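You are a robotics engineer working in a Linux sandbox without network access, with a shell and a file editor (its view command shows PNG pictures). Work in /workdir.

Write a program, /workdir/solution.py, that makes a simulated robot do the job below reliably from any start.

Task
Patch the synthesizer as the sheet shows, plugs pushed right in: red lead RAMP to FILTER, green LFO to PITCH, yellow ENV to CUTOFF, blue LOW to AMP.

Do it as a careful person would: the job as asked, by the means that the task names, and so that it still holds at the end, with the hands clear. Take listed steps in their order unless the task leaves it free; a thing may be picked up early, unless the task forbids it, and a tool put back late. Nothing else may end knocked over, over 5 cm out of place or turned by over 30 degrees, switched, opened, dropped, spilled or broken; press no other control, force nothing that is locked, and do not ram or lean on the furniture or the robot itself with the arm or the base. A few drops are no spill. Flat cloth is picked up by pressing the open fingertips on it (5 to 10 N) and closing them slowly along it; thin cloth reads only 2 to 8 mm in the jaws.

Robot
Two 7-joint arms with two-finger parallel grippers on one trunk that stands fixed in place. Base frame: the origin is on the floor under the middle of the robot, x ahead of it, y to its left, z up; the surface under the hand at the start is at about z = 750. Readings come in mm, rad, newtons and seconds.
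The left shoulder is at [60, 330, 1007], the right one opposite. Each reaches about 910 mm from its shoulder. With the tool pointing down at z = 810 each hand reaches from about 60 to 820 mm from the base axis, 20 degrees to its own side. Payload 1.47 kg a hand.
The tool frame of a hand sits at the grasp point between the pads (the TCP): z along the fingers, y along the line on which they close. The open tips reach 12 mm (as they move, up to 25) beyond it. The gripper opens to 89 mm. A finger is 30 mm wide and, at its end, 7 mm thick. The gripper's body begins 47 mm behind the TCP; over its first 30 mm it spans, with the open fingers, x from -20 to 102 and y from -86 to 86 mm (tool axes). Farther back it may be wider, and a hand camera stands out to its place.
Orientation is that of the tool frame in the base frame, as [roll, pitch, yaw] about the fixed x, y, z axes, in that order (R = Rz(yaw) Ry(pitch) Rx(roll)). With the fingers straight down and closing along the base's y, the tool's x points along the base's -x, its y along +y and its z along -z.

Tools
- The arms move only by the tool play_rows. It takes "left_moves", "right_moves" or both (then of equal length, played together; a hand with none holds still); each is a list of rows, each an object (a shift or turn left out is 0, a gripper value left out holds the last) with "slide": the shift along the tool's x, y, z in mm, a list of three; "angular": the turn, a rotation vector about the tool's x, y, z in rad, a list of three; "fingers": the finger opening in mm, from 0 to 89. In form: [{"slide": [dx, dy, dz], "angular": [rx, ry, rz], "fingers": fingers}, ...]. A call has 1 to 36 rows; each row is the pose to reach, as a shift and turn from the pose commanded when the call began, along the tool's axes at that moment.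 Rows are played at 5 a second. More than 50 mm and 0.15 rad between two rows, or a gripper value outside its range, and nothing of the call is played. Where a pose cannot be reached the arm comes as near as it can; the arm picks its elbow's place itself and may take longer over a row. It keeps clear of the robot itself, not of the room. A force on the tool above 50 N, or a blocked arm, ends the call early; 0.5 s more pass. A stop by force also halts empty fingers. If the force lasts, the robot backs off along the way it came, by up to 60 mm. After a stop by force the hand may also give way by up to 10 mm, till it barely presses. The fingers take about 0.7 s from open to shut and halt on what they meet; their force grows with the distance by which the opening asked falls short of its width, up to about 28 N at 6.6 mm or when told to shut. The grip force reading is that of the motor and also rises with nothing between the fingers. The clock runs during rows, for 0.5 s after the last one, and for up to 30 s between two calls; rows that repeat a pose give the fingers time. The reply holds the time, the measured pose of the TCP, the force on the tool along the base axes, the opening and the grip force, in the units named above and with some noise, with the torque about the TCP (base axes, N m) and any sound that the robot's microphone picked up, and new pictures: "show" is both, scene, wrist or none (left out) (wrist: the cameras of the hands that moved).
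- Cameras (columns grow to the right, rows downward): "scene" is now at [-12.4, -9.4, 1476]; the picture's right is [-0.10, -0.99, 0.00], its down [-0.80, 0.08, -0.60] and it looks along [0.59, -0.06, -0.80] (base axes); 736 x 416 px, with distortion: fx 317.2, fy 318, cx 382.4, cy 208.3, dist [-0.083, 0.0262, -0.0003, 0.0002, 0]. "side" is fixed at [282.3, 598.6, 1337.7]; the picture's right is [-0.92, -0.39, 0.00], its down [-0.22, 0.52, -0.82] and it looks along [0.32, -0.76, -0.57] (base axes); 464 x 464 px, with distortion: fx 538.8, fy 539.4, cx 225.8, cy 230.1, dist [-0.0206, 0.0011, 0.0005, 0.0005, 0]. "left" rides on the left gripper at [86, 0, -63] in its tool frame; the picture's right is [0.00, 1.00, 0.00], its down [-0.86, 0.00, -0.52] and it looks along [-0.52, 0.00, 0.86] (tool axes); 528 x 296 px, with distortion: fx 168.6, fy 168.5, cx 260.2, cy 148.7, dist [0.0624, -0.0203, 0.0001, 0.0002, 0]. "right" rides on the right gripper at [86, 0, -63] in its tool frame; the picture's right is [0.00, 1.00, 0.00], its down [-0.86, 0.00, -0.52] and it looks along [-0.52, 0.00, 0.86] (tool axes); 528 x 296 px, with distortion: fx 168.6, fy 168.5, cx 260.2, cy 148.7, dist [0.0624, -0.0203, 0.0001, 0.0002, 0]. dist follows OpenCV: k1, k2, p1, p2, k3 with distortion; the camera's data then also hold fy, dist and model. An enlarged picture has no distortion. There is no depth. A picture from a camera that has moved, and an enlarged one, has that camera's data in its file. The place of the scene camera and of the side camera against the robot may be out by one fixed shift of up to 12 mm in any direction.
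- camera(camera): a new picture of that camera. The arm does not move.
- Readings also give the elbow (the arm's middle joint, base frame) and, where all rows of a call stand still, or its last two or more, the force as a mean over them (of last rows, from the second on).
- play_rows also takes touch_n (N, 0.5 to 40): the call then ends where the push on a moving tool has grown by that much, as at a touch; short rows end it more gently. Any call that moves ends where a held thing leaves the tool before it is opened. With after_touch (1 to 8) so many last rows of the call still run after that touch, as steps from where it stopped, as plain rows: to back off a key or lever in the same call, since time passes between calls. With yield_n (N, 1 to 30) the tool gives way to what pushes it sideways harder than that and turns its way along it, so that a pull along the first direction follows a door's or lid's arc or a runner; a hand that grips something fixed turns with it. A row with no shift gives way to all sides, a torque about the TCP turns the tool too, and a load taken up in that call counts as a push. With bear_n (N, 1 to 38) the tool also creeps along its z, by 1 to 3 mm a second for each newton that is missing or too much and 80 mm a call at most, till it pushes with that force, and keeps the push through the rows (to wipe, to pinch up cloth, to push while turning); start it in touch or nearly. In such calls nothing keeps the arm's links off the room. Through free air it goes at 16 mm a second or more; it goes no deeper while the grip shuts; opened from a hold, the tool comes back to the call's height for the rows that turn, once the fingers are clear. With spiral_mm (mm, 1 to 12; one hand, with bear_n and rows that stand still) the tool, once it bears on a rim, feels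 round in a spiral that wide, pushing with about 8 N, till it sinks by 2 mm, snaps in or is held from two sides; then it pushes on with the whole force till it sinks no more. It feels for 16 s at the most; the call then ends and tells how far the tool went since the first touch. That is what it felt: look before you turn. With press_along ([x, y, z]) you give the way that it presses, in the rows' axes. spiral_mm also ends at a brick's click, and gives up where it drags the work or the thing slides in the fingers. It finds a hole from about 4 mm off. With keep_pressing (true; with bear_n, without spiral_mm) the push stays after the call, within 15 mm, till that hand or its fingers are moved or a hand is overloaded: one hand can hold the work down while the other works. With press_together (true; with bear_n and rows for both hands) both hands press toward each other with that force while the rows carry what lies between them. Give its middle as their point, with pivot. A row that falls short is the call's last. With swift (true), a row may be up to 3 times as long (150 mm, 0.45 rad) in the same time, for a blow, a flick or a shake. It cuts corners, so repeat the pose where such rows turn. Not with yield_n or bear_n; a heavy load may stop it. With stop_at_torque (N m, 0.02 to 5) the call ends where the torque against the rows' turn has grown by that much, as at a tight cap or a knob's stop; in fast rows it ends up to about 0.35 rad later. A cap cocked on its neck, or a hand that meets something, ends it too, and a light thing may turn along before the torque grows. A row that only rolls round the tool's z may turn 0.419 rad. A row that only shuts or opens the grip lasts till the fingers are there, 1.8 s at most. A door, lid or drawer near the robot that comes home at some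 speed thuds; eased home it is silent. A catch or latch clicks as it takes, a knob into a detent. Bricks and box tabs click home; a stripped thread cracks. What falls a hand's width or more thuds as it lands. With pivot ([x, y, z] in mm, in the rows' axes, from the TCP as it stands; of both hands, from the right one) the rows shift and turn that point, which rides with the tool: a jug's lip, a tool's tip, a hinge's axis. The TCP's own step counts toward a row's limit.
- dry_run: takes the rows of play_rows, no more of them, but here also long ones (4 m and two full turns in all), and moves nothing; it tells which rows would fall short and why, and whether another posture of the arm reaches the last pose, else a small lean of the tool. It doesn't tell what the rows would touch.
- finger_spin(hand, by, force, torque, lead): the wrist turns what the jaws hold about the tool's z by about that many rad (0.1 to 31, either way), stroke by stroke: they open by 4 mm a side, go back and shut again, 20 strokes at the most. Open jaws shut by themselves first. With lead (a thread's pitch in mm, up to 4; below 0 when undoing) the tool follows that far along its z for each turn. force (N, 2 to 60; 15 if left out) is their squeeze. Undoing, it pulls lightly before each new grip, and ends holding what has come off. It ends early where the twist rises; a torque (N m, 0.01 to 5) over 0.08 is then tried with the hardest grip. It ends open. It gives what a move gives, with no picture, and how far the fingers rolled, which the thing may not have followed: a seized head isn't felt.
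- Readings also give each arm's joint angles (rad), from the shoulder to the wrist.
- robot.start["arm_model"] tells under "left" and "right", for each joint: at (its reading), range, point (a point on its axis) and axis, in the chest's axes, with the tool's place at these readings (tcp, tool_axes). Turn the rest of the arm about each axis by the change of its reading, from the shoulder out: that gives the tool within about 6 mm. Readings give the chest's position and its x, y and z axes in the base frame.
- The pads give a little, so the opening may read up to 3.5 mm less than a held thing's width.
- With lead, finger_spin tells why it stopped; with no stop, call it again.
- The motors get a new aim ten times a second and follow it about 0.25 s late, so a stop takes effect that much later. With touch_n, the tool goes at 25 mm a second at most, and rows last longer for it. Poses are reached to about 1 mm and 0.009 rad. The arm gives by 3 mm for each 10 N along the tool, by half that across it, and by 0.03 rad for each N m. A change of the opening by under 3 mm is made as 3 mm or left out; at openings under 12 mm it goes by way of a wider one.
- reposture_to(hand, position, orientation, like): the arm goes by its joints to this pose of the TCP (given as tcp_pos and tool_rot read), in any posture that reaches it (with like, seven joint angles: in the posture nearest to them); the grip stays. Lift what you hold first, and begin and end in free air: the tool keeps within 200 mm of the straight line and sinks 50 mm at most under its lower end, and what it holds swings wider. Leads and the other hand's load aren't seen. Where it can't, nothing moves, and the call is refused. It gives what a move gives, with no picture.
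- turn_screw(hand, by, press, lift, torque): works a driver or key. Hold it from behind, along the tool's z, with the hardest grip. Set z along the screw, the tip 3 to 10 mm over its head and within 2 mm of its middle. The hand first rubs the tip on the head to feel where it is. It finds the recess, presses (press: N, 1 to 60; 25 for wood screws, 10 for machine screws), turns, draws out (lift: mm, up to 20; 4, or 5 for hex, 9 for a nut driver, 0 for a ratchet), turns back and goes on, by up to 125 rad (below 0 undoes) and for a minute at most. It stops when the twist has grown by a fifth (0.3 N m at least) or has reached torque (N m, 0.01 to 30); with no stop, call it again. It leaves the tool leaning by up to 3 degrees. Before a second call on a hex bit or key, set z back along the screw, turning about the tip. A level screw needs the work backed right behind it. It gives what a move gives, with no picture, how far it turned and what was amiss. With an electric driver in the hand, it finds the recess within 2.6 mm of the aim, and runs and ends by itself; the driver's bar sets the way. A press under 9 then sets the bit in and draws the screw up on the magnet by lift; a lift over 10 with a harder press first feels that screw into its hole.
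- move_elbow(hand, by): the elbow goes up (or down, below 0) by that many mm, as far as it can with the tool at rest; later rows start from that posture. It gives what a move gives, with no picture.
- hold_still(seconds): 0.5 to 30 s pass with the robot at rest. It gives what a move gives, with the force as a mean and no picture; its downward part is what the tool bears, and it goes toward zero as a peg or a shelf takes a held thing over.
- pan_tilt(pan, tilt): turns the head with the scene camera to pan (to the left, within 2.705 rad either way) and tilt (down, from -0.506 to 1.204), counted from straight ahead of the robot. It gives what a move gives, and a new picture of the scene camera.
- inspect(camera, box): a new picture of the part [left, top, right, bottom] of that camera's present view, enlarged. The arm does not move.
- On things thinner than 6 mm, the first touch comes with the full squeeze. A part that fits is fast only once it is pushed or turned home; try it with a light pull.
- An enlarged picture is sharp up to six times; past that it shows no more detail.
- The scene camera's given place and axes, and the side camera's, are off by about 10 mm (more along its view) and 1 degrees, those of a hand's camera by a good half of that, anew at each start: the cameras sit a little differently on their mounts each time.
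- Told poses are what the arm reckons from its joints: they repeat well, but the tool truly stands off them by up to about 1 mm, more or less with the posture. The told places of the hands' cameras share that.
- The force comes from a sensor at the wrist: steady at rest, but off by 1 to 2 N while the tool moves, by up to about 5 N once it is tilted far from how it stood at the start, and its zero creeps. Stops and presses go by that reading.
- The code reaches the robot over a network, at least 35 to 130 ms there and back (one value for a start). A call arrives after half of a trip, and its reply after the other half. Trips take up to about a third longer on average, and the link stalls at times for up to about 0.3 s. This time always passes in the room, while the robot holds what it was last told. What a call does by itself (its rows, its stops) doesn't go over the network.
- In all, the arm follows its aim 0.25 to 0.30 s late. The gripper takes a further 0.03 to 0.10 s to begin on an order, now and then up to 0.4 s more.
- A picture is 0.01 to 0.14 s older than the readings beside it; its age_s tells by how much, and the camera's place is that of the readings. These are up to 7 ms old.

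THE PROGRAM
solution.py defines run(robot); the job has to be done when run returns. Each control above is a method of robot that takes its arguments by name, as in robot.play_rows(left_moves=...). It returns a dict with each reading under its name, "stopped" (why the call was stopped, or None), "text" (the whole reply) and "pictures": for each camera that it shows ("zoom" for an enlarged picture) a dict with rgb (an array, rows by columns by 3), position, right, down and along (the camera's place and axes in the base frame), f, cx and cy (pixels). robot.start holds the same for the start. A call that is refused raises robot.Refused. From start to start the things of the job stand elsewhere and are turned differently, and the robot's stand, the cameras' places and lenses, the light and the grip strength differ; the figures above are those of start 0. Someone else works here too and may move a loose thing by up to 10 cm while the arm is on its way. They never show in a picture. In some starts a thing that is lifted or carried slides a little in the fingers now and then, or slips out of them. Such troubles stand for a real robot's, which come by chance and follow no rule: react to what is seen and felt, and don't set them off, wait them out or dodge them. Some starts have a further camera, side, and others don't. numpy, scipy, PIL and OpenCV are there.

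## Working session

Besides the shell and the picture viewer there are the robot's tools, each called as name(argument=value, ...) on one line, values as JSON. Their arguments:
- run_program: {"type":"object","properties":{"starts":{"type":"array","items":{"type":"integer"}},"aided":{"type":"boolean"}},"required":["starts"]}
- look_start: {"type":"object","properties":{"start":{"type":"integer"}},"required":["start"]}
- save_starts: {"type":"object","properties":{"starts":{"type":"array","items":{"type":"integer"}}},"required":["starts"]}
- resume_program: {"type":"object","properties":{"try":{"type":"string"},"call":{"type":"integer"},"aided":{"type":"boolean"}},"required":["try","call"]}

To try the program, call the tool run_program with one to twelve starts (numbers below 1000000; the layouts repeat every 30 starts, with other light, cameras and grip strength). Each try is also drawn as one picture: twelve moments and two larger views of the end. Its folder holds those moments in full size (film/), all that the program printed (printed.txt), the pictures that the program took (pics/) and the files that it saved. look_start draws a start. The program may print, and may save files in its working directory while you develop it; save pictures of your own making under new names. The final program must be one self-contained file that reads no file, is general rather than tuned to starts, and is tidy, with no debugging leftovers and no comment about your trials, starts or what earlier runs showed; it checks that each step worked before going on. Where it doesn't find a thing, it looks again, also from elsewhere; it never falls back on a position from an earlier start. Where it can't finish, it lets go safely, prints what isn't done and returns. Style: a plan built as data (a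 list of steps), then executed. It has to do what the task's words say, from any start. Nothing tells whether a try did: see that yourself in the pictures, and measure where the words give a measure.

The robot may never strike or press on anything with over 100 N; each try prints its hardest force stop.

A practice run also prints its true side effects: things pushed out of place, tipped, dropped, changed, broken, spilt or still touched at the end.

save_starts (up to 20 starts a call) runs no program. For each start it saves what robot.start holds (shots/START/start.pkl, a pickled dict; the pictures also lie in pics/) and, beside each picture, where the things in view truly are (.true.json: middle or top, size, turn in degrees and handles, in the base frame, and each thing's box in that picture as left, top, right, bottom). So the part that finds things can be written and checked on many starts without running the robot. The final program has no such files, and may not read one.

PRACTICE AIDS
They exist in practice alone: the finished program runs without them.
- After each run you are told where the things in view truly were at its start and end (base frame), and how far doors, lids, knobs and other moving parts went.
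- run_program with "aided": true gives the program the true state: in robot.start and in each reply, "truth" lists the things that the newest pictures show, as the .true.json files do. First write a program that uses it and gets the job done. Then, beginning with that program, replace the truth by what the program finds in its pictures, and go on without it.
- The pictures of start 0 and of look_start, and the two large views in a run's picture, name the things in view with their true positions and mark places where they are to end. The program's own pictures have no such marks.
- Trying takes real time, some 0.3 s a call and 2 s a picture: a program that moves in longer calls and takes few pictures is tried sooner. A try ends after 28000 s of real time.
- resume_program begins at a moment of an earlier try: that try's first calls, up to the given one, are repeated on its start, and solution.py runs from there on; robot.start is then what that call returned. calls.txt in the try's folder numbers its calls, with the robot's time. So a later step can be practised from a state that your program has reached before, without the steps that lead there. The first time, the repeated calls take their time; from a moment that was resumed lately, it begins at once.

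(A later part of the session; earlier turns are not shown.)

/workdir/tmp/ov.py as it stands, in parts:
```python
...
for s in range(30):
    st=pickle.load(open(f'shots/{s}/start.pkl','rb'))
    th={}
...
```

View /workdir/tmp/m.png

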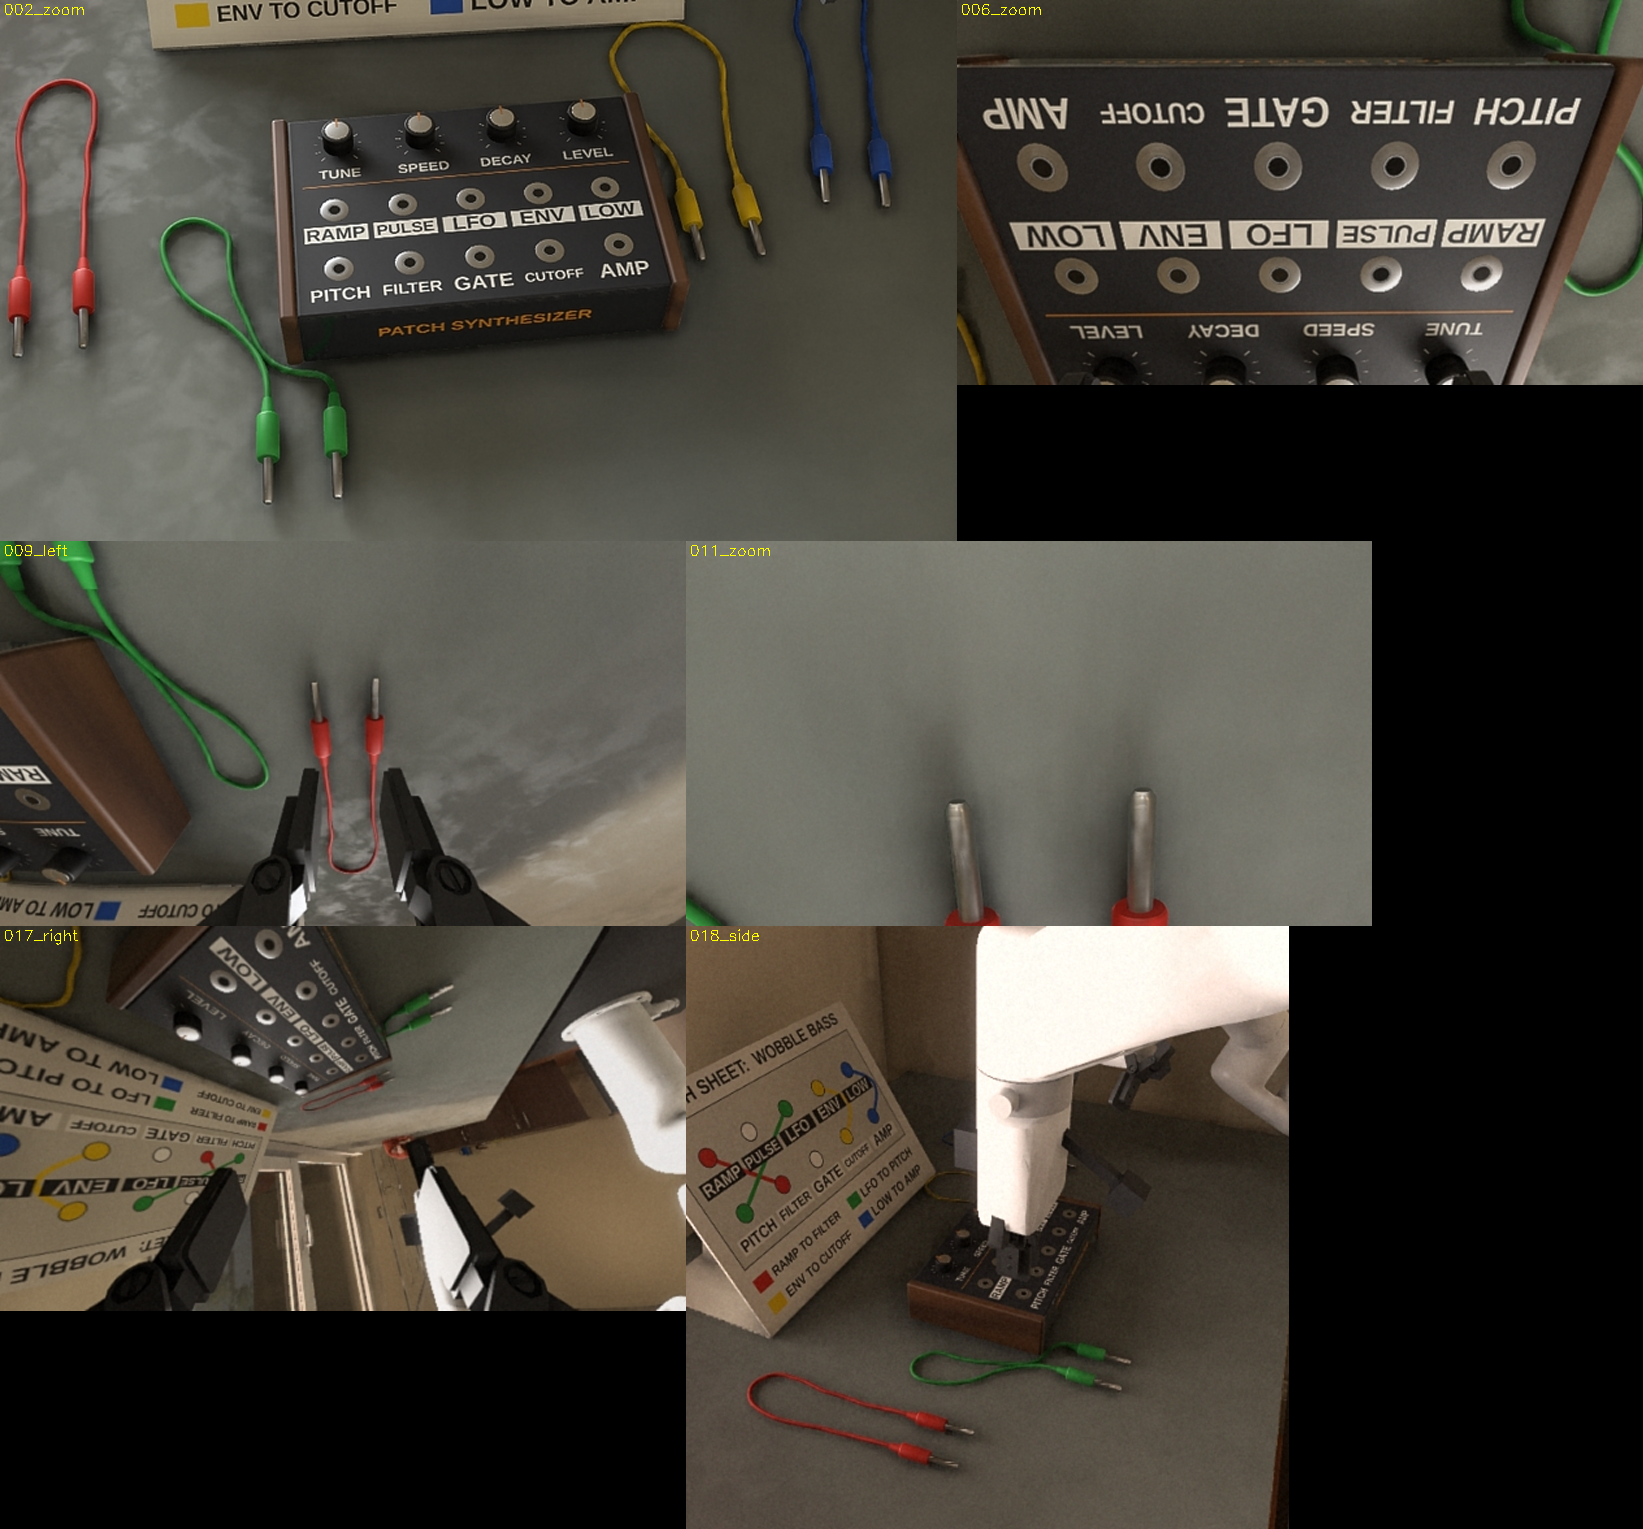

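```bash
cd /workdir; cat > tmp/kin.py <<'E'
import numpy as np, pickle
from scipy.spatial.transform import Rotation as Rot
def rodr(a,t):
    x,y,z=a; c,s=np.cos(t),np.sin(t); C=1-c
    return np.array([[c+x*x*C,x*y*C-z*s,x*z*C+y*s],[y*x*C+z*s,c+y*y*C,y*z*C-x*s],[z*x*C-y*s,z*y*C+x*s,c+z*z*C]])
class Arm:
    def __init__(s,st,h):
        m=st['arm_model'][h]; C=np.array(st['chest axes']).T; c=np.array(st['chest position'])
        s.at=np.array(m['at']); s.rng=np.array(m['range'])
        s.pt=np.array(m['point'])@C.T+c; s.ax=np.array(m['axis'])@C.T; s.ax/=np.linalg.norm(s.ax,axis=1)[:,None]
        s.tcp=C@np.array(m['tcp'])+c; s.R=C@np.array(m['tool_axes']).T
    def fk(s,q):
        R=np.eye(3);t=np.zeros(3);P=np.zeros((7,3));A=np.zeros((7,3))
        for i in range(7):
            P[i]=R@s.pt[i]+t;A[i]=R@s.ax[i]
            R=R@rodr(s.ax[i],q[i]-s.at[i]); t=P[i]-R@s.pt[i]
        return R@s.tcp+t,R@s.R,P,A
    def ik(s,p,R,q,it=60):
        q=np.array(q,float)
        for k in range(it):
            p0,R0,P,A=s.fk(q)
            e=np.r_[(p-p0)/300,Rot.from_matrix(R@R0.T).as_rotvec()]
            if np.abs(e).max()<1e-3: return q,True
            J=np.vstack([np.cross(A,p0-P).T/300,A.T])
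            dq=J.T@np.linalg.solve(J@J.T+1e-3*np.eye(6),e)
            dq*=min(1,0.4/np.abs(dq).max())
            q=np.clip(q+dq,s.rng[:,0]+.05,s.rng[:,1]-.05)
        return q,False
def toolR(az,tilt):
    # tool z leans from straight down toward azimuth az by tilt; x (camera side) is up/forward
    z=np.array([np.cos(az)*np.sin(tilt),np.sin(az)*np.sin(tilt),-np.cos(tilt)])
    x=np.array([np.cos(az)*np.cos(tilt),np.sin(az)*np.cos(tilt),np.sin(tilt)])
    return np.array([x,np.cross(z,x),z]).T
if __name__=='__main__':
    np.set_printoptions(precision=2,suppress=True,linewidth=200)
    st=pickle.load(open('shots/0/start.pkl','rb'))
    L=Arm(st,'left');Rr=Arm(st,'right')
    print(L.fk([0.511, -0.517, -0.428, 2.384, -0.218, 1.243, -2.936])[:2], Rr.fk([1.267, 0.337, -0.864, 1.948, 0.305, 0.991, -2.88])[:2])
    for h,A in (('left',L),('right',Rr)):
      for p in ([470,-50,835],[470,160,835],[700,-50,835],[700,150,835]) if h=='left' else ([470,-230,835],[470,30,835],[700,-230,835],[700,30,835]):
        for az in (-60,-30,0,30,60):
            q=A.at.copy();q[6]+=np.pi;ok=True
            for t in np.linspace(0,1,15):
                q,o=A.ik(np.array(p)+[0,0,100*(1-t)],toolR(np.radians(az),t*np.radians(85)),q);ok&=o
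            P=A.fk(q)[2]
            print(h,p,az,ok,q,P[3],P[4])
E
python3 tmp/kin.py; python3 - <<'E'
import json,glob
for s in (1,3,5,7,9,17,23,24,28,14):
    seen=set()
    for f in glob.glob(f'/workdir/shots/{s}/pics/*.true.json'):
        for t in json.load(open(f))['things']:
            if ('green patch' in t['name'] or 'yellow patch' in t['name'] or t['name']=='patch synthesizer') and t['name'] not in seen:
                seen.add(t['name']);t.pop('box');print(s,t)
E
```

```text
(array([399.33, 329.54, 999.4 ]), array([[-1., -0., -0.],
       [-0.,  1., -0.],
       [ 0., -0., -1.]])) (array([520.21, -92.14, 899.72]), array([[-1.,  0.,  0.],
       [ 0.,  1.,  0.],
       [-0.,  0., -1.]]))
left [470, -50, 835] -60 False [ 0.61  0.46 -0.05  2.44  2.64  1.28 -3.  ] [ 206.07  230.05 1246.05] [341.57 152.12 931.64]
left [470, -50, 835] -30 False [ 0.74  0.45  0.14  2.47 -2.78  1.29  3.  ] [ 184.    206.64 1247.61] [267.97  78.58 931.64]
left [470, -50, 835] 0 True [ 1.4   0.6  -0.29  2.2  -1.89  1.2   2.86] [ 109.36  127.55 1219.42] [230.54 -28.96 929.4 ]
left [470, -50, 835] 30 True [ 1.42  0.84 -0.28  1.76 -1.25  1.43  2.55] [ 111.59   82.67 1164.29] [ 240.7  -133.47  919.54]
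left [470, -50, 835] 60 True [ 1.31  1.24 -0.28  1.02 -0.86  1.89  2.3 ] [ 150.92   50.66 1055.  ] [ 300.12 -230.66  907.06]
left [470, 160, 835] -60 True [ 0.8   0.57 -0.85  2.65  2.16  1.79 -2.84] [ 219.48  223.46 1234.35] [330.83 356.19 928.95]
left [470, 160, 835] -30 True [ 2.56 -1.26 -2.46  2.69 -0.59 -1.61 -0.92] [ 321.59  462.18 1057.56] [223.48 232.7  810.58]
left [470, 160, 835] 0 False [ 0.33  0.34  0.4   2.78 -2.43  1.53  3.  ] [ 188.23  264.29 1267.21] [230.75 169.88 931.7 ]
left [470, 160, 835] 30 True [ 0.8   0.47  0.16  2.43 -1.67  1.53  2.9 ] [ 179.65  195.54 1243.85] [253.46  56.28 930.09]
left [470, 160, 835] 60 True [ 0.95  0.69 -0.01  1.99 -1.15  1.67  2.72] [ 192.89  145.67 1199.03] [323.34 -32.18 925.82]
left [700, -50, 835] -60 False [-0.51  1.88  1.51  1.71  0.11 -0.18 -1.98] [328.48 419.95 915.65] [517.98 125.78 886.65]
left [700, -50, 835] -30 False [ 0.57  1.18 -0.04  1.57  0.03 -1.1   0.03] [ 306.01  174.53 1068.77] [482.42  78.07 780.92]
left [700, -50, 835] 0 False [ 1.58  1.86 -1.51  1.7  -0.16 -0.14  2.02] [108.62  49.16 920.74] [457.01  18.57 889.53]
left [700, -50, 835] 30 False [ 1.31  1.42 -0.95  1.13 -0.73  0.9   2.11] [ 178.19   57.18 1021.31] [ 457.36 -114.58  895.41]
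left [700, -50, 835] 60 False [ 1.16  1.7  -1.35  0.58  0.01  1.58  1.81] [221.23  84.8  957.12] [ 459.89 -163.11  887.37]
left [700, 150, 835] -60 True [-0.37  0.85  0.42  1.79  1.78  1.01 -2.71] [ 302.23  399.87 1164.73] [552.31 341.65 925.24]
left [700, 150, 835] -30 True [-0.88  1.9   1.34  2.08 -0.3  -0.72 -1.63] [273.07 508.11 900.15] [449.51 207.06 861.03]
left [700, 150, 835] 0 True [ 1.11  1.33 -0.81  1.96  0.62 -0.97  0.63] [ 224.71   84.66 1042.29] [448.83 195.1  795.59]
left [700, 150, 835] 30 True [ 1.53  1.59 -1.33  1.86 -0.57  0.22  2.26] [122.72  39.55 988.29] [461.29  80.18 904.62]
left [700, 150, 835] 60 True [ 1.12  1.33 -0.84  1.22 -0.68  1.21  2.13] [ 223.51   83.86 1042.35] [523.01 -27.59 896.86]
right [470, -230, 835] -60 True [ 1.22  0.63 -0.41  2.21 -1.11  1.4   2.74] [ 151.62 -137.97 1214.89] [324.05 -37.38 926.08]
right [470, -230, 835] -30 False [ 1.05  0.4  -0.23  2.6  -1.75  1.37  3.  ] [ 149.97 -195.91 1256.81] [ 257.64 -119.2   931.56]
right [470, -230, 835] 0 False [ 0.04  0.29  0.43  2.91 -2.68  1.56  3.  ] [ 188.14 -303.09 1274.1 ] [ 230.73 -237.07  931.92]
right [470, -230, 835] 30 False [-0.61  1.08  0.42  2.7  -0.79 -1.61 -0.69] [ 303.32 -472.91 1101.68] [ 228.57 -313.86  797.74]
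right [470, -230, 835] 60 True [ 1.21 -1.79 -2.16  2.66 -0.74  0.24 -1.47] [   1.02 -606.83  914.53] [ 281.16 -405.69  848.74]
right [470, 30, 835] -60 True [ 1.59  1.31 -0.79  1.21 -0.46  1.65  2.16] [  91.51  -36.91 1047.52] [294.13 208.11 898.62]
right [470, 30, 835] -30 True [ 2.02  1.2  -1.03  1.9  -0.64  0.92  2.29] [ -23.1   -56.3  1088.83] [232.23 101.18 906.41]
right [470, 30, 835] 0 True [ 2.39  1.74 -1.28  2.39 -0.2  -0.04  2.1 ] [-114.76  -97.88  942.57] [227.45 -35.75 894.66]
right [470, 30, 835] 30 True [ 1.42  1.09 -0.54  2.36  0.51 -1.43  0.53] [ 128.38  -57.   1103.51] [ 271.3  -129.07  791.03]
right [470, 30, 835] 60 True [ 1.17  0.54 -0.61  2.51  2.71  1.44 -2.8 ] [ 160.5  -169.44 1236.36] [ 327.77 -164.62  927.72]
right [700, -230, 835] -60 True [ 1.37  1.8  -1.43  1.54  0.21  0.84  1.69] [167.53 -62.53 932.95] [512.01 -55.54 865.53]
right [700, -230, 835] -30 True [ 1.54  1.96 -1.31  1.96  0.92  0.04  1.12] [118.51 -66.25 882.02] [ 450.29 -164.88  823.26]
right [700, -230, 835] 0 True [-0.07  1.1   0.39  1.95  0.14 -1.41 -0.36] [ 343.81 -328.47 1096.57] [ 447.9  -203.21  785.54]
right [700, -230, 835] 30 True [ 0.36  0.67 -0.38  2.12  2.64  1.25 -2.75] [ 272.73 -269.86 1206.12] [ 477.81 -324.7   926.48]
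right [700, -230, 835] 60 True [ 0.03  0.82 -0.25  1.79  1.94  1.45 -2.57] [ 309.74 -336.41 1168.66] [ 544.07 -417.47  920.1 ]
right [700, 30, 835] -60 False [ 0.95  1.75 -1.38  0.22 -0.    1.73  1.81] [ 268.53 -126.62  945.73] [469.13 154.97 884.66]
right [700, 30, 835] -30 False [ 0.34  2.01 -1.08 -0.   -0.71  2.21  1.26] [ 315.67 -288.66  860.08] [ 599.26 -114.72  747.89]
right [700, 30, 835] 0 False [ 0.12  2.01 -1.08 -0.   -0.79  2.52  0.68] [ 318.37 -346.13  859.84] [ 633.61 -239.44  748.01]
right [700, 30, 835] 30 False [ 0.46  2.01 -0.06 -0.    0.08  2.64  0.14] [ 279.16 -225.06  834.9 ] [584.43 -68.54 760.27]
right [700, 30, 835] 60 False [ 0.89  2.01  1.02 -0.    0.81  2.51 -0.65] [ 184.43 -104.56  857.62] [441.89 108.05 749.09]
1 {'name': 'green patch lead', 'centre': [766.0, 59.0, 753.0], 'corners': [[672.0, 85.0, 757.0], [670.0, 43.0, 757.0], [841.0, 38.0, 752.0], [845.0, 74.0, 752.0]], 'top_z': 757.0}
1 {'name': 'yellow patch lead', 'centre': [513.0, -323.0, 753.0], 'corners': [[416.0, -308.0, 757.0], [578.0, -366.0, 752.0], [591.0, -334.0, 752.0], [431.0, -269.0, 757.0]], 'top_z': 757.0}
1 {'name': 'patch synthesizer', 'centre': [539.0, -139.0, 779.0], 'size': [258.0, 169.0, 58.0], 'yaw': -88.0, 'tilt': 0, 'foot_top_z': [750.0, 808.0]}
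3 {'name': 'green patch lead', 'centre': [593.0, 127.0, 753.0], 'corners': [[507.0, 140.0, 757.0], [495.0, 100.0, 757.0], [672.0, 120.0, 752.0], [672.0, 148.0, 752.0]], 'top_z': 757.0}
3 {'name': 'yellow patch lead', 'centre': [563.0, -115.0, 753.0], 'corners': [[472.0, -152.0, 757.0], [496.0, -187.0, 757.0], [635.0, -87.0, 752.0], [616.0, -57.0, 752.0]], 'top_z': 757.0}
3 {'name': 'patch synthesizer', 'centre': [608.0, -25.0, 779.0], 'size': [258.0, 169.0, 58.0], 'yaw': -94.0, 'tilt': 0, 'foot_top_z': [750.0, 808.0]}
5 {'name': 'green patch lead', 'centre': [610.0, 141.0, 753.0], 'corners': [[513.0, 129.0, 757.0], [527.0, 89.0, 757.0], [687.0, 151.0, 752.0], [677.0, 185.0, 752.0]], 'top_z': 757.0}
5 {'name': 'yellow patch lead', 'centre': [631.0, -130.0, 753.0], 'corners': [[539.0, -137.0, 757.0], [703.0, -162.0, 752.0], [711.0, -127.0, 752.0], [536.0, -95.0, 757.0]], 'top_z': 757.0}
5 {'name': 'patch synthesizer', 'centre': [672.0, 19.0, 779.0], 'size': [258.0, 169.0, 58.0], 'yaw': -97.0, 'tilt': 0, 'foot_top_z': [750.0, 808.0]}
7 {'name': 'green patch lead', 'centre': [715.0, 144.0, 753.0], 'corners': [[617.0, 136.0, 757.0], [787.0, 117.0, 752.0], [795.0, 152.0, 752.0], [624.0, 178.0, 757.0]], 'top_z': 757.0}
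7 {'name': 'yellow patch lead', 'centre': [516.0, -129.0, 753.0], 'corners': [[418.0, -131.0, 757.0], [587.0, -161.0, 752.0], [595.0, -127.0, 752.0], [426.0, -90.0, 757.0]], 'top_z': 757.0}
7 {'name': 'patch synthesizer', 'centre': [570.0, -23.0, 779.0], 'size': [258.0, 169.0, 58.0], 'yaw': -87.0, 'tilt': 0, 'foot_top_z': [750.0, 808.0]}
9 {'name': 'green patch lead', 'centre': [593.0, 344.0, 753.0], 'corners': [[504.0, 305.0, 757.0], [529.0, 271.0, 757.0], [665.0, 375.0, 752.0], [645.0, 405.0, 752.0]], 'top_z': 757.0}
9 {'name': 'yellow patch lead', 'centre': [551.0, -27.0, 753.0], 'corners': [[456.0, -6.0, 757.0], [456.0, -48.0, 757.0], [628.0, -45.0, 752.0], [629.0, -10.0, 752.0]], 'top_z': 757.0}
9 {'name': 'patch synthesizer', 'centre': [597.0, 75.0, 779.0], 'size': [258.0, 169.0, 58.0], 'yaw': -93.0, 'tilt': 0, 'foot_top_z': [750.0, 808.0]}
17 {'name': 'green patch lead', 'centre': [649.0, 30.0, 753.0], 'corners': [[552.0, 42.0, 756.0], [556.0, 0.0, 756.0], [726.0, 21.0, 752.0], [724.0, 57.0, 752.0]], 'top_z': 756.0}
17 {'name': 'yellow patch lead', 'centre': [594.0, -134.0, 801.0], 'corners': [[526.0, -155.0, 757.0], [537.0, -196.0, 757.0], [639.0, -114.0, 856.0], [618.0, -76.0, 832.0]], 'top_z': 856.0}
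17 {'name': 'patch synthesizer', 'centre': [684.0, -76.0, 779.0], 'size': [258.0, 169.0, 58.0], 'yaw': -89.0, 'tilt': 0, 'foot_top_z': [750.0, 808.0]}
23 {'name': 'green patch lead', 'centre': [589.0, 16.0, 753.0], 'corners': [[503.0, 39.0, 757.0], [488.0, 0.0, 757.0], [667.0, 4.0, 752.0], [668.0, 35.0, 752.0]], 'top_z': 757.0}
23 {'name': 'yellow patch lead', 'centre': [579.0, -246.0, 753.0], 'corners': [[483.0, -263.0, 757.0], [654.0, -267.0, 752.0], [657.0, -232.0, 752.0], [485.0, -221.0, 756.0]], 'top_z': 757.0}
23 {'name': 'patch synthesizer', 'centre': [618.0, -135.0, 779.0], 'size': [258.0, 169.0, 58.0], 'yaw': -92.0, 'tilt': 0, 'foot_top_z': [750.0, 808.0]}
24 {'name': 'green patch lead', 'centre': [527.0, -102.0, 753.0], 'corners': [[429.0, -105.0, 757.0], [599.0, -133.0, 752.0], [607.0, -98.0, 752.0], [437.0, -64.0, 757.0]], 'top_z': 757.0}
24 {'name': 'yellow patch lead', 'centre': [549.0, -256.0, 753.0], 'corners': [[453.0, -270.0, 757.0], [467.0, -309.0, 757.0], [627.0, -246.0, 752.0], [616.0, -212.0, 752.0]], 'top_z': 757.0}
28 {'name': 'green patch lead', 'centre': [659.0, 84.0, 753.0], 'corners': [[567.0, 117.0, 757.0], [714.0, 29.0, 752.0], [735.0, 58.0, 752.0], [589.0, 153.0, 757.0]], 'top_z': 757.0}
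28 {'name': 'yellow patch lead', 'centre': [569.0, -204.0, 753.0], 'corners': [[471.0, -206.0, 757.0], [640.0, -237.0, 752.0], [648.0, -202.0, 752.0], [480.0, -165.0, 757.0]], 'top_z': 757.0}
28 {'name': 'patch synthesizer', 'centre': [628.0, -37.0, 779.0], 'size': [258.0, 169.0, 58.0], 'yaw': -89.0, 'tilt': 0, 'foot_top_z': [750.0, 808.0]}
14 {'name': 'green patch lead', 'centre': [736.0, 203.0, 754.0], 'corners': [[642.0, 227.0, 758.0], [640.0, 187.0, 757.0], [812.0, 183.0, 752.0], [815.0, 219.0, 752.0]], 'top_z': 759.0}
14 {'name': 'yellow patch lead', 'centre': [557.0, -127.0, 755.0], 'corners': [[486.0, -50.0, 757.0], [596.0, -190.0, 759.0], [623.0, -162.0, 758.0], [491.0, -48.0, 757.0]], 'top_z': 759.0}
14 {'name': 'patch synthesizer', 'centre': [613.0, 28.0, 779.0], 'size': [258.0, 169.0, 58.0], 'yaw': -89.0, 'tilt': 0, 'foot_top_z': [750.0, 808.0]}
```

```bash
cd /workdir; cat > solution.py <<'E'
import numpy as np, pickle, os, time
from scipy.spatial.transform import Rotation as Rot
def pose(r,h):
    return np.array(r[h+'_tcp_pos'],float), Rot.from_euler('xyz',r[h+'_tool_rot']).as_matrix()
def proj(p,P):
    R=np.array([p['right'],p['down'],p['along']]);q=(P-p['position'])@R.T
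    x,y=q[...,0]/q[...,2],q[...,1]/q[...,2];r2=x*x+y*y;k=p.get('dist',[0,0]);f=1+k[0]*r2+k[1]*r2*r2
    return np.stack([x*f*p['f']+p['cx'],y*f*p.get('fy',p['f'])+p['cy']],-1)
def run(robot):
    st=robot.start
    log=[]
    D=np.diag([-1.,1,-1])
    sc=st['pictures']['scene']
    robot.reposture_to(hand='right',position=[400,-450,1000],orientation=[3.142,0,3.142])
    p=np.array([420,30,950.])
    v=p-sc['position'];v/=np.linalg.norm(v)
    z=np.array([0,-1,0.]);z-=v*(v@z);z/=np.linalg.norm(z)
    u=np.cross(v,z)
    for name,x in (('side',u if u[2]>0 else -u),('top',-v),('bottom',v)):
        R=np.array([x,np.cross(z,x),z]).T
        try:
            r=robot.reposture_to(hand='left',position=list(p),orientation=list(Rot.from_matrix(R).as_euler('xyz')))
        except robot.Refused as e:
            print(e);continue
        print(r['text'])
        for f in (89,40,26,14) if name!='bottom' else (26,):
            r=robot.play_rows(left_moves=[dict(fingers=f)]*3)
            P,Q=pose(r,'left')
            c=proj(sc,P+Q@[20 if name=='side' else 0,0,-90])
            zz=robot.inspect(camera='scene',box=[c[0]-90,c[1]-55,c[0]+90,c[1]+55])
            log.append((name,f,P,Q,zz['pictures']['zoom'],r['left_opening']))
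    pickle.dump(log,open('log.pkl','wb'))
E
```

```text
(no output)
```

run_program(starts=[0])

```text
start 0: the program ran to its end; ended at 25 s after 22 calls; force stops 0; side effects: none; picture: runs/004_start0/film.png
truly, at the start (base frame, mm): red patch lead middle [630.0, 198.0, 753.0]; red plug middle [500.0, 211.0, 757.0], turned 94.0 degrees; red plug middle [502.0, 170.0, 757.0], turned 94.0 degrees; green patch lead middle [491.0, 71.0, 753.0]; green plug middle [379.0, 50.0, 757.0], turned 89.0 degrees; green plug middle [378.0, 8.0, 757.0], turned 89.0 degrees; yellow patch lead middle [658.0, -267.0, 753.0]; yellow plug middle [530.0, -249.0, 757.0], turned 90.0 degrees; yellow plug middle [530.0, -291.0, 757.0], turned 90.0 degrees; blue patch lead middle [694.0, -401.0, 753.0]; blue plug middle [571.0, -355.0, 757.0], turned 78.0 degrees; blue plug middle [562.0, -396.0, 757.0], turned 79.0 degrees; synthesizer level knob middle [581.0, -176.0, 814.0], turned to 135.0 degrees (shut 0.0, open 270.0); synthesizer decay knob middle [581.0, -120.0, 814.0], turned to 135.0 degrees (shut 0.0, open 270.0); synthesizer tune knob middle [580.0, -8.0, 814.0], turned to 135.0 degrees (shut 0.0, open 270.0); patch synthesizer middle [525.0, -92.0, 779.0], turned -90.0 degrees
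truly, at the end (base frame, mm): red patch lead middle [630.0, 198.0, 753.0]; red plug middle [500.0, 211.0, 757.0], turned 94.0 degrees; red plug middle [502.0, 170.0, 757.0], turned 94.0 degrees; green patch lead middle [491.0, 71.0, 753.0]; green plug middle [379.0, 50.0, 757.0], turned 89.0 degrees; green plug middle [378.0, 8.0, 757.0], turned 89.0 degrees; yellow patch lead middle [658.0, -267.0, 753.0]; yellow plug middle [530.0, -249.0, 757.0], turned 90.0 degrees; yellow plug middle [530.0, -291.0, 757.0], turned 90.0 degrees; blue patch lead middle [694.0, -401.0, 753.0]; blue plug middle [571.0, -355.0, 757.0], turned 78.0 degrees; blue plug middle [562.0, -396.0, 757.0], turned 79.0 degrees; synthesizer tune knob middle [580.0, -8.0, 814.0], turned to 135.0 degrees (shut 0.0, open 270.0); synthesizer speed knob middle [581.0, -64.0, 814.0], turned to 135.0 degrees (shut 0.0, open 270.0); patch synthesizer middle [525.0, -92.0, 779.0], turned -90.0 degrees; synthesizer decay knob middle [581.0, -120.0, 814.0], turned to 135.0 degrees (shut 0.0, open 270.0)
truly, parts that move: synthesizer level knob turns from 0 (shut) to 270 (open) degrees: 135 at the start, 135 to 135 on the way, 135 at the end; synthesizer decay knob turns from 0 (shut) to 270 (open) degrees: 135 at the start, 135 to 135 on the way, 135 at the end; synthesizer tune knob turns from 0 (shut) to 270 (open) degrees: 135 at the start, 135 to 135 on the way, 135 at the end; synthesizer speed knob turns from 0 (shut) to 270 (open) degrees: 135 at the start, 135 to 135 on the way, 135 at the end
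time: 4.7
left_tcp_pos: [420.0, 30.7, 949.4]
left_tool_rot: [1.626, -0.684, 0.0]
left_wrist_force: [0.4, -0.1, 0.0]
left_wrist_torque: [0.01, 0.0, -0.04]
left_opening: 88.8
left_grasp_force: 0.0
left_joint angles: [0.047, 0.129, 0.134, 2.517, 1.731, 1.415, -1.768]
left_elbow: [148.9, 319.0, 1291.1]
right_tcp_pos: [400.1, -448.9, 999.8]
right_tool_rot: [3.138, 0.0, -3.141]
right_wrist_force: [-0.1, -0.5, -0.3]
right_wrist_torque: [0.08, -0.02, 0.0]
right_opening: 88.8
right_grasp_force: 0.0
right_joint angles: [0.869, -0.766, -0.932, 2.29, -0.597, 1.405, -2.932]
right_elbow: [-24.1, -495.0, 1239.8]
chest position: [-0.1, -0.1, 1006.8]
chest axes: [[1.0, 0.0, -0.0001], [0.0, 1.0, 0.0], [0.0001, 0.0, 1.0]]
head pan, tilt: [-0.105, 0.93]
time: 13.2
left_tcp_pos: [420.1, 30.4, 949.1]
left_tool_rot: [-1.641, -0.878, -3.051]
left_wrist_force: [0.2, -0.1, 0.0]
left_wrist_torque: [0.02, 0.01, -0.05]
left_opening: 13.9
left_grasp_force: 0.0
left_joint angles: [-1.525, -1.075, 1.639, 2.599, 2.388, 2.307, -2.948]
left_elbow: [101.2, 69.0, 1143.0]
right_tcp_pos: [400.0, -448.9, 999.8]
right_tool_rot: [3.138, 0.0, -3.141]
right_wrist_force: [0.1, -0.2, -0.1]
right_wrist_torque: [0.03, 0.03, 0.0]
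right_opening: 88.8
right_grasp_force: 0.0
right_joint angles: [0.869, -0.766, -0.932, 2.292, -0.597, 1.405, -2.932]
right_elbow: [-24.1, -495.0, 1239.8]
chest position: [-0.1, -0.1, 1006.8]
chest axes: [[1.0, 0.0, 0.0], [0.0, 1.0, 0.0], [0.0, 0.0, 1.0]]
head pan, tilt: [-0.105, 0.93]
time: 23.7
left_tcp_pos: [419.8, 30.2, 949.7]
left_tool_rot: [1.641, 0.878, 0.089]
left_wrist_force: [0.3, -0.1, 0.1]
left_wrist_torque: [0.02, 0.01, -0.06]
left_opening: 13.9
left_grasp_force: 0.0
left_joint angles: [-0.003, 0.127, 0.187, 2.517, 1.73, 1.408, -0.202]
left_elbow: [147.9, 320.9, 1291.0]
right_tcp_pos: [399.9, -449.0, 999.9]
right_tool_rot: [3.138, 0.0, -3.141]
right_wrist_force: [0.0, -0.4, 0.1]
right_wrist_torque: [0.07, -0.01, -0.01]
right_opening: 88.8
right_grasp_force: 0.0
right_joint angles: [0.869, -0.766, -0.932, 2.29, -0.597, 1.405, -2.932]
right_elbow: [-24.1, -495.0, 1239.8]
chest position: [-0.1, -0.1, 1006.8]
chest axes: [[1.0, 0.0, 0.0], [0.0, 1.0, 0.0], [0.0, 0.0, 1.0]]
head pan, tilt: [-0.105, 0.93]
```

```bash
cd /workdir; cat > tmp/g.py <<'E'
import pickle,numpy as np,cv2,sys
sys.path.insert(0,'.')
from solution import proj
log=pickle.load(open('runs/004_start0/log.pkl','rb'))
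ims=[]
for name,f,P,Q,pic,op in log:
    if name=='side' and f not in (14,89): continue
    if name=='top' and f in (40,): continue
    s=2.5
    a,z=np.meshgrid(np.arange(120,-90,-1/s),np.arange(-240,50,1/s),indexing='ij')
    pts=np.stack([a,a*0,z],-1) if name=='side' else np.stack([a*0,a,z],-1)
    uv=proj(pic,P+pts@Q.T)
    im=cv2.remap(pic['rgb'][:,:,::-1],uv[...,0].astype('f4'),uv[...,1].astype('f4'),cv2.INTER_CUBIC)
    im=(255*(im/255.)**0.6).astype('u1')
    for v in range(-80,121,20):
        y=int((120-v)*s);cv2.line(im,(0,y),(im.shape[1],y),(0,200,0) if v else (0,0,255),1);cv2.putText(im,str(v),(0,y),0,.4,(255,0,0))
    for v in range(-240,50,20):
        x=int((v+240)*s);cv2.line(im,(x,0),(x,im.shape[0]),(0,200,0) if v else (0,0,255),1);cv2.putText(im,str(v),(x,12),0,.4,(255,0,0))
    cv2.putText(im,f'{name} {f}',(50,50),0,1,(0,255,255),2)
    ims.append(im)
cv2.imwrite('tmp/m.png',np.vstack([np.hstack(ims[2*i:2*i+2]) for i in range(3)]))
E
python3 tmp/g.py
```

```text
(no output)
```

View /workdir/tmp/m.png

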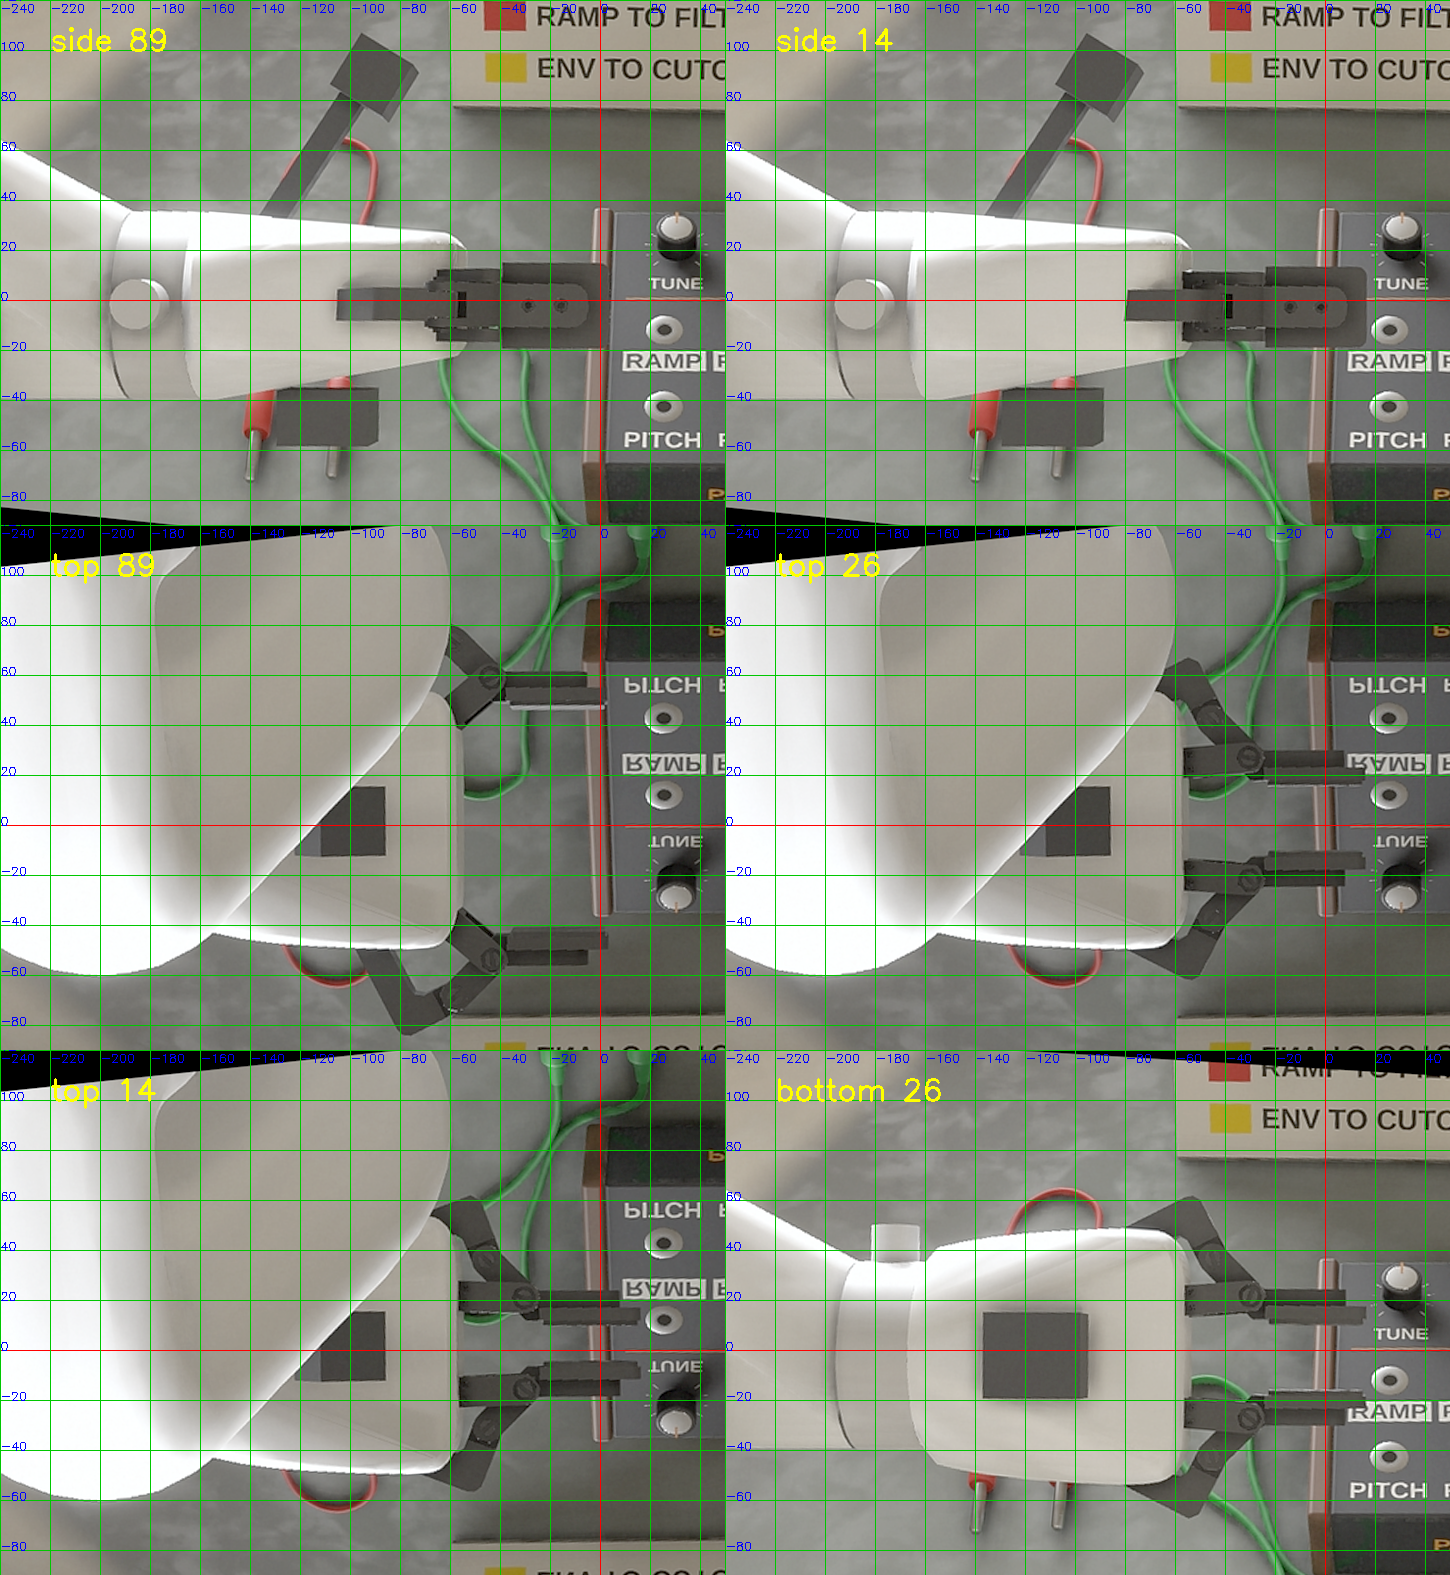

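```bash
cd /workdir; cat > tmp/g.py <<'E'
import pickle,numpy as np,cv2,sys
sys.path.insert(0,'.')
from solution import proj
log=pickle.load(open('runs/003_start0/log.pkl','rb'))
def rect(pic,c,z,hx,hy,s,step):
    X,Y=np.meshgrid(np.arange(hx,-hx,-1/s),np.arange(hy,-hy,-1/s),indexing='ij')
    uv=proj(pic,np.stack([X+c[0],Y+c[1],X*0+z],-1))
    im=cv2.remap(pic['rgb'][:,:,::-1],uv[...,0].astype('f4'),uv[...,1].astype('f4'),cv2.INTER_CUBIC)
    im=(255*(im/255.)**0.7).astype('u1')
    for v in range(-hx,hx+1,step):
        y=int((hx-v)*s);cv2.line(im,(0,y),(im.shape[1],y),(0,160,0),1);cv2.putText(im,str(v),(0,y),0,.4,(255,255,0))
    for v in range(-hy,hy+1,step):
        x=int((hy-v)*s);cv2.line(im,(x,0),(x,im.shape[0]),(0,160,0),1);cv2.putText(im,str(v),(x,12),0,.4,(255,255,0))
    return im
a=rect(log[0]['pictures']['zoom'],(525,-92),806,100,140,3,20)
b=rect(log[2]['pictures']['zoom'],(525,-92),806,100,140,3,20)
c=rect(log[3]['pictures']['left'],(500,190),757,50,70,6,10)
d=rect(log[0]['pictures']['zoom'],(379,29),757,50,70,6,10)
cv2.imwrite('tmp/m.png',np.vstack([np.hstack([a,b]),np.hstack([c,d])]))
E
python3 tmp/g.py
```

```text
(no output)
```

View /workdir/tmp/m.png

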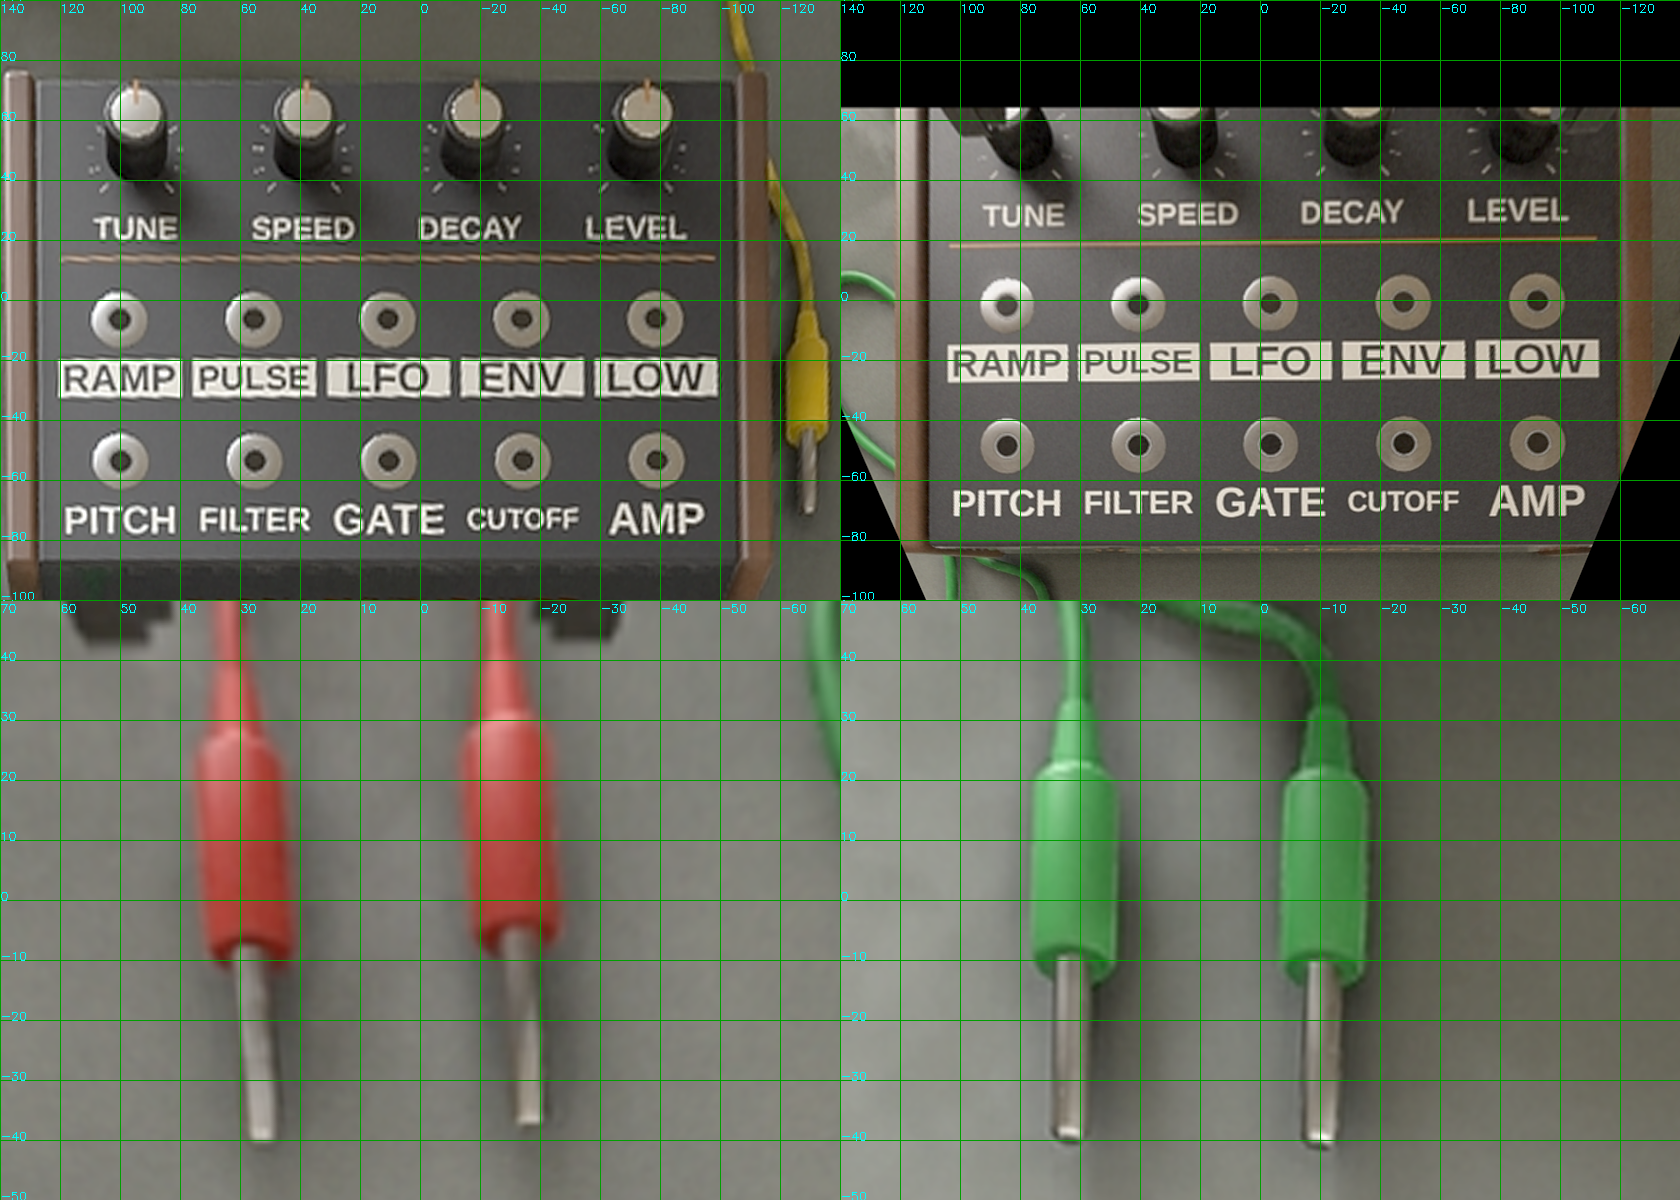

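```bash
cd /workdir; cat > tmp/ov2.py <<'E'
import json,pickle,cv2,numpy as np,glob
from ov3 import *
ims=[]
for s in (1,3,5,9,13,16,19,21,23,25,27,29):
    st=pickle.load(open(f'shots/{s}/start.pkl','rb'))
    p=st['pictures']['scene']
    X,Y=np.meshgrid(np.arange(1200,100,-3.5),np.arange(400,-900,-3.5),indexing='ij')
    uv,_=proj(p,np.stack([X,Y,X*0+750],-1))
    im=cv2.remap(p['rgb'][:,:,::-1],uv[...,0].astype('f4'),uv[...,1].astype('f4'),cv2.INTER_CUBIC)
    for v in range(200,1200,200):
        y=int((1200-v)/3.5);cv2.line(im,(0,y),(im.shape[1],y),(0,160,0),1);cv2.putText(im,str(v),(0,y),0,.35,(255,255,0))
    for v in range(-800,400,200):
        x=int((400-v)/3.5);cv2.line(im,(x,0),(x,im.shape[0]),(0,160,0),1);cv2.putText(im,str(v),(x,300),0,.35,(255,255,0))
    cv2.putText(im,str(s),(5,25),0,1,(0,255,255),2)
    ims.append(im)
cv2.imwrite(f'tmp/m.png',np.vstack([np.hstack(ims[4*i:4*i+4]) for i in range(3)]))
E
cat > tmp/ov3.py <<'E'
import numpy as np
def proj(p,P):
    R=np.array([p['right'],p['down'],p['along']]);q=(P-p['position'])@R.T
    x,y=q[...,0]/q[...,2],q[...,1]/q[...,2];r2=x*x+y*y;k=p.get('dist',[0,0]);f=1+k[0]*r2+k[1]*r2*r2
    return np.stack([x*f*p['f']+p['cx'],y*f*p.get('fy',p['f'])+p['cy']],-1),q[...,2]
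E
python3 tmp/ov2.py
```

```text
(no output)
```

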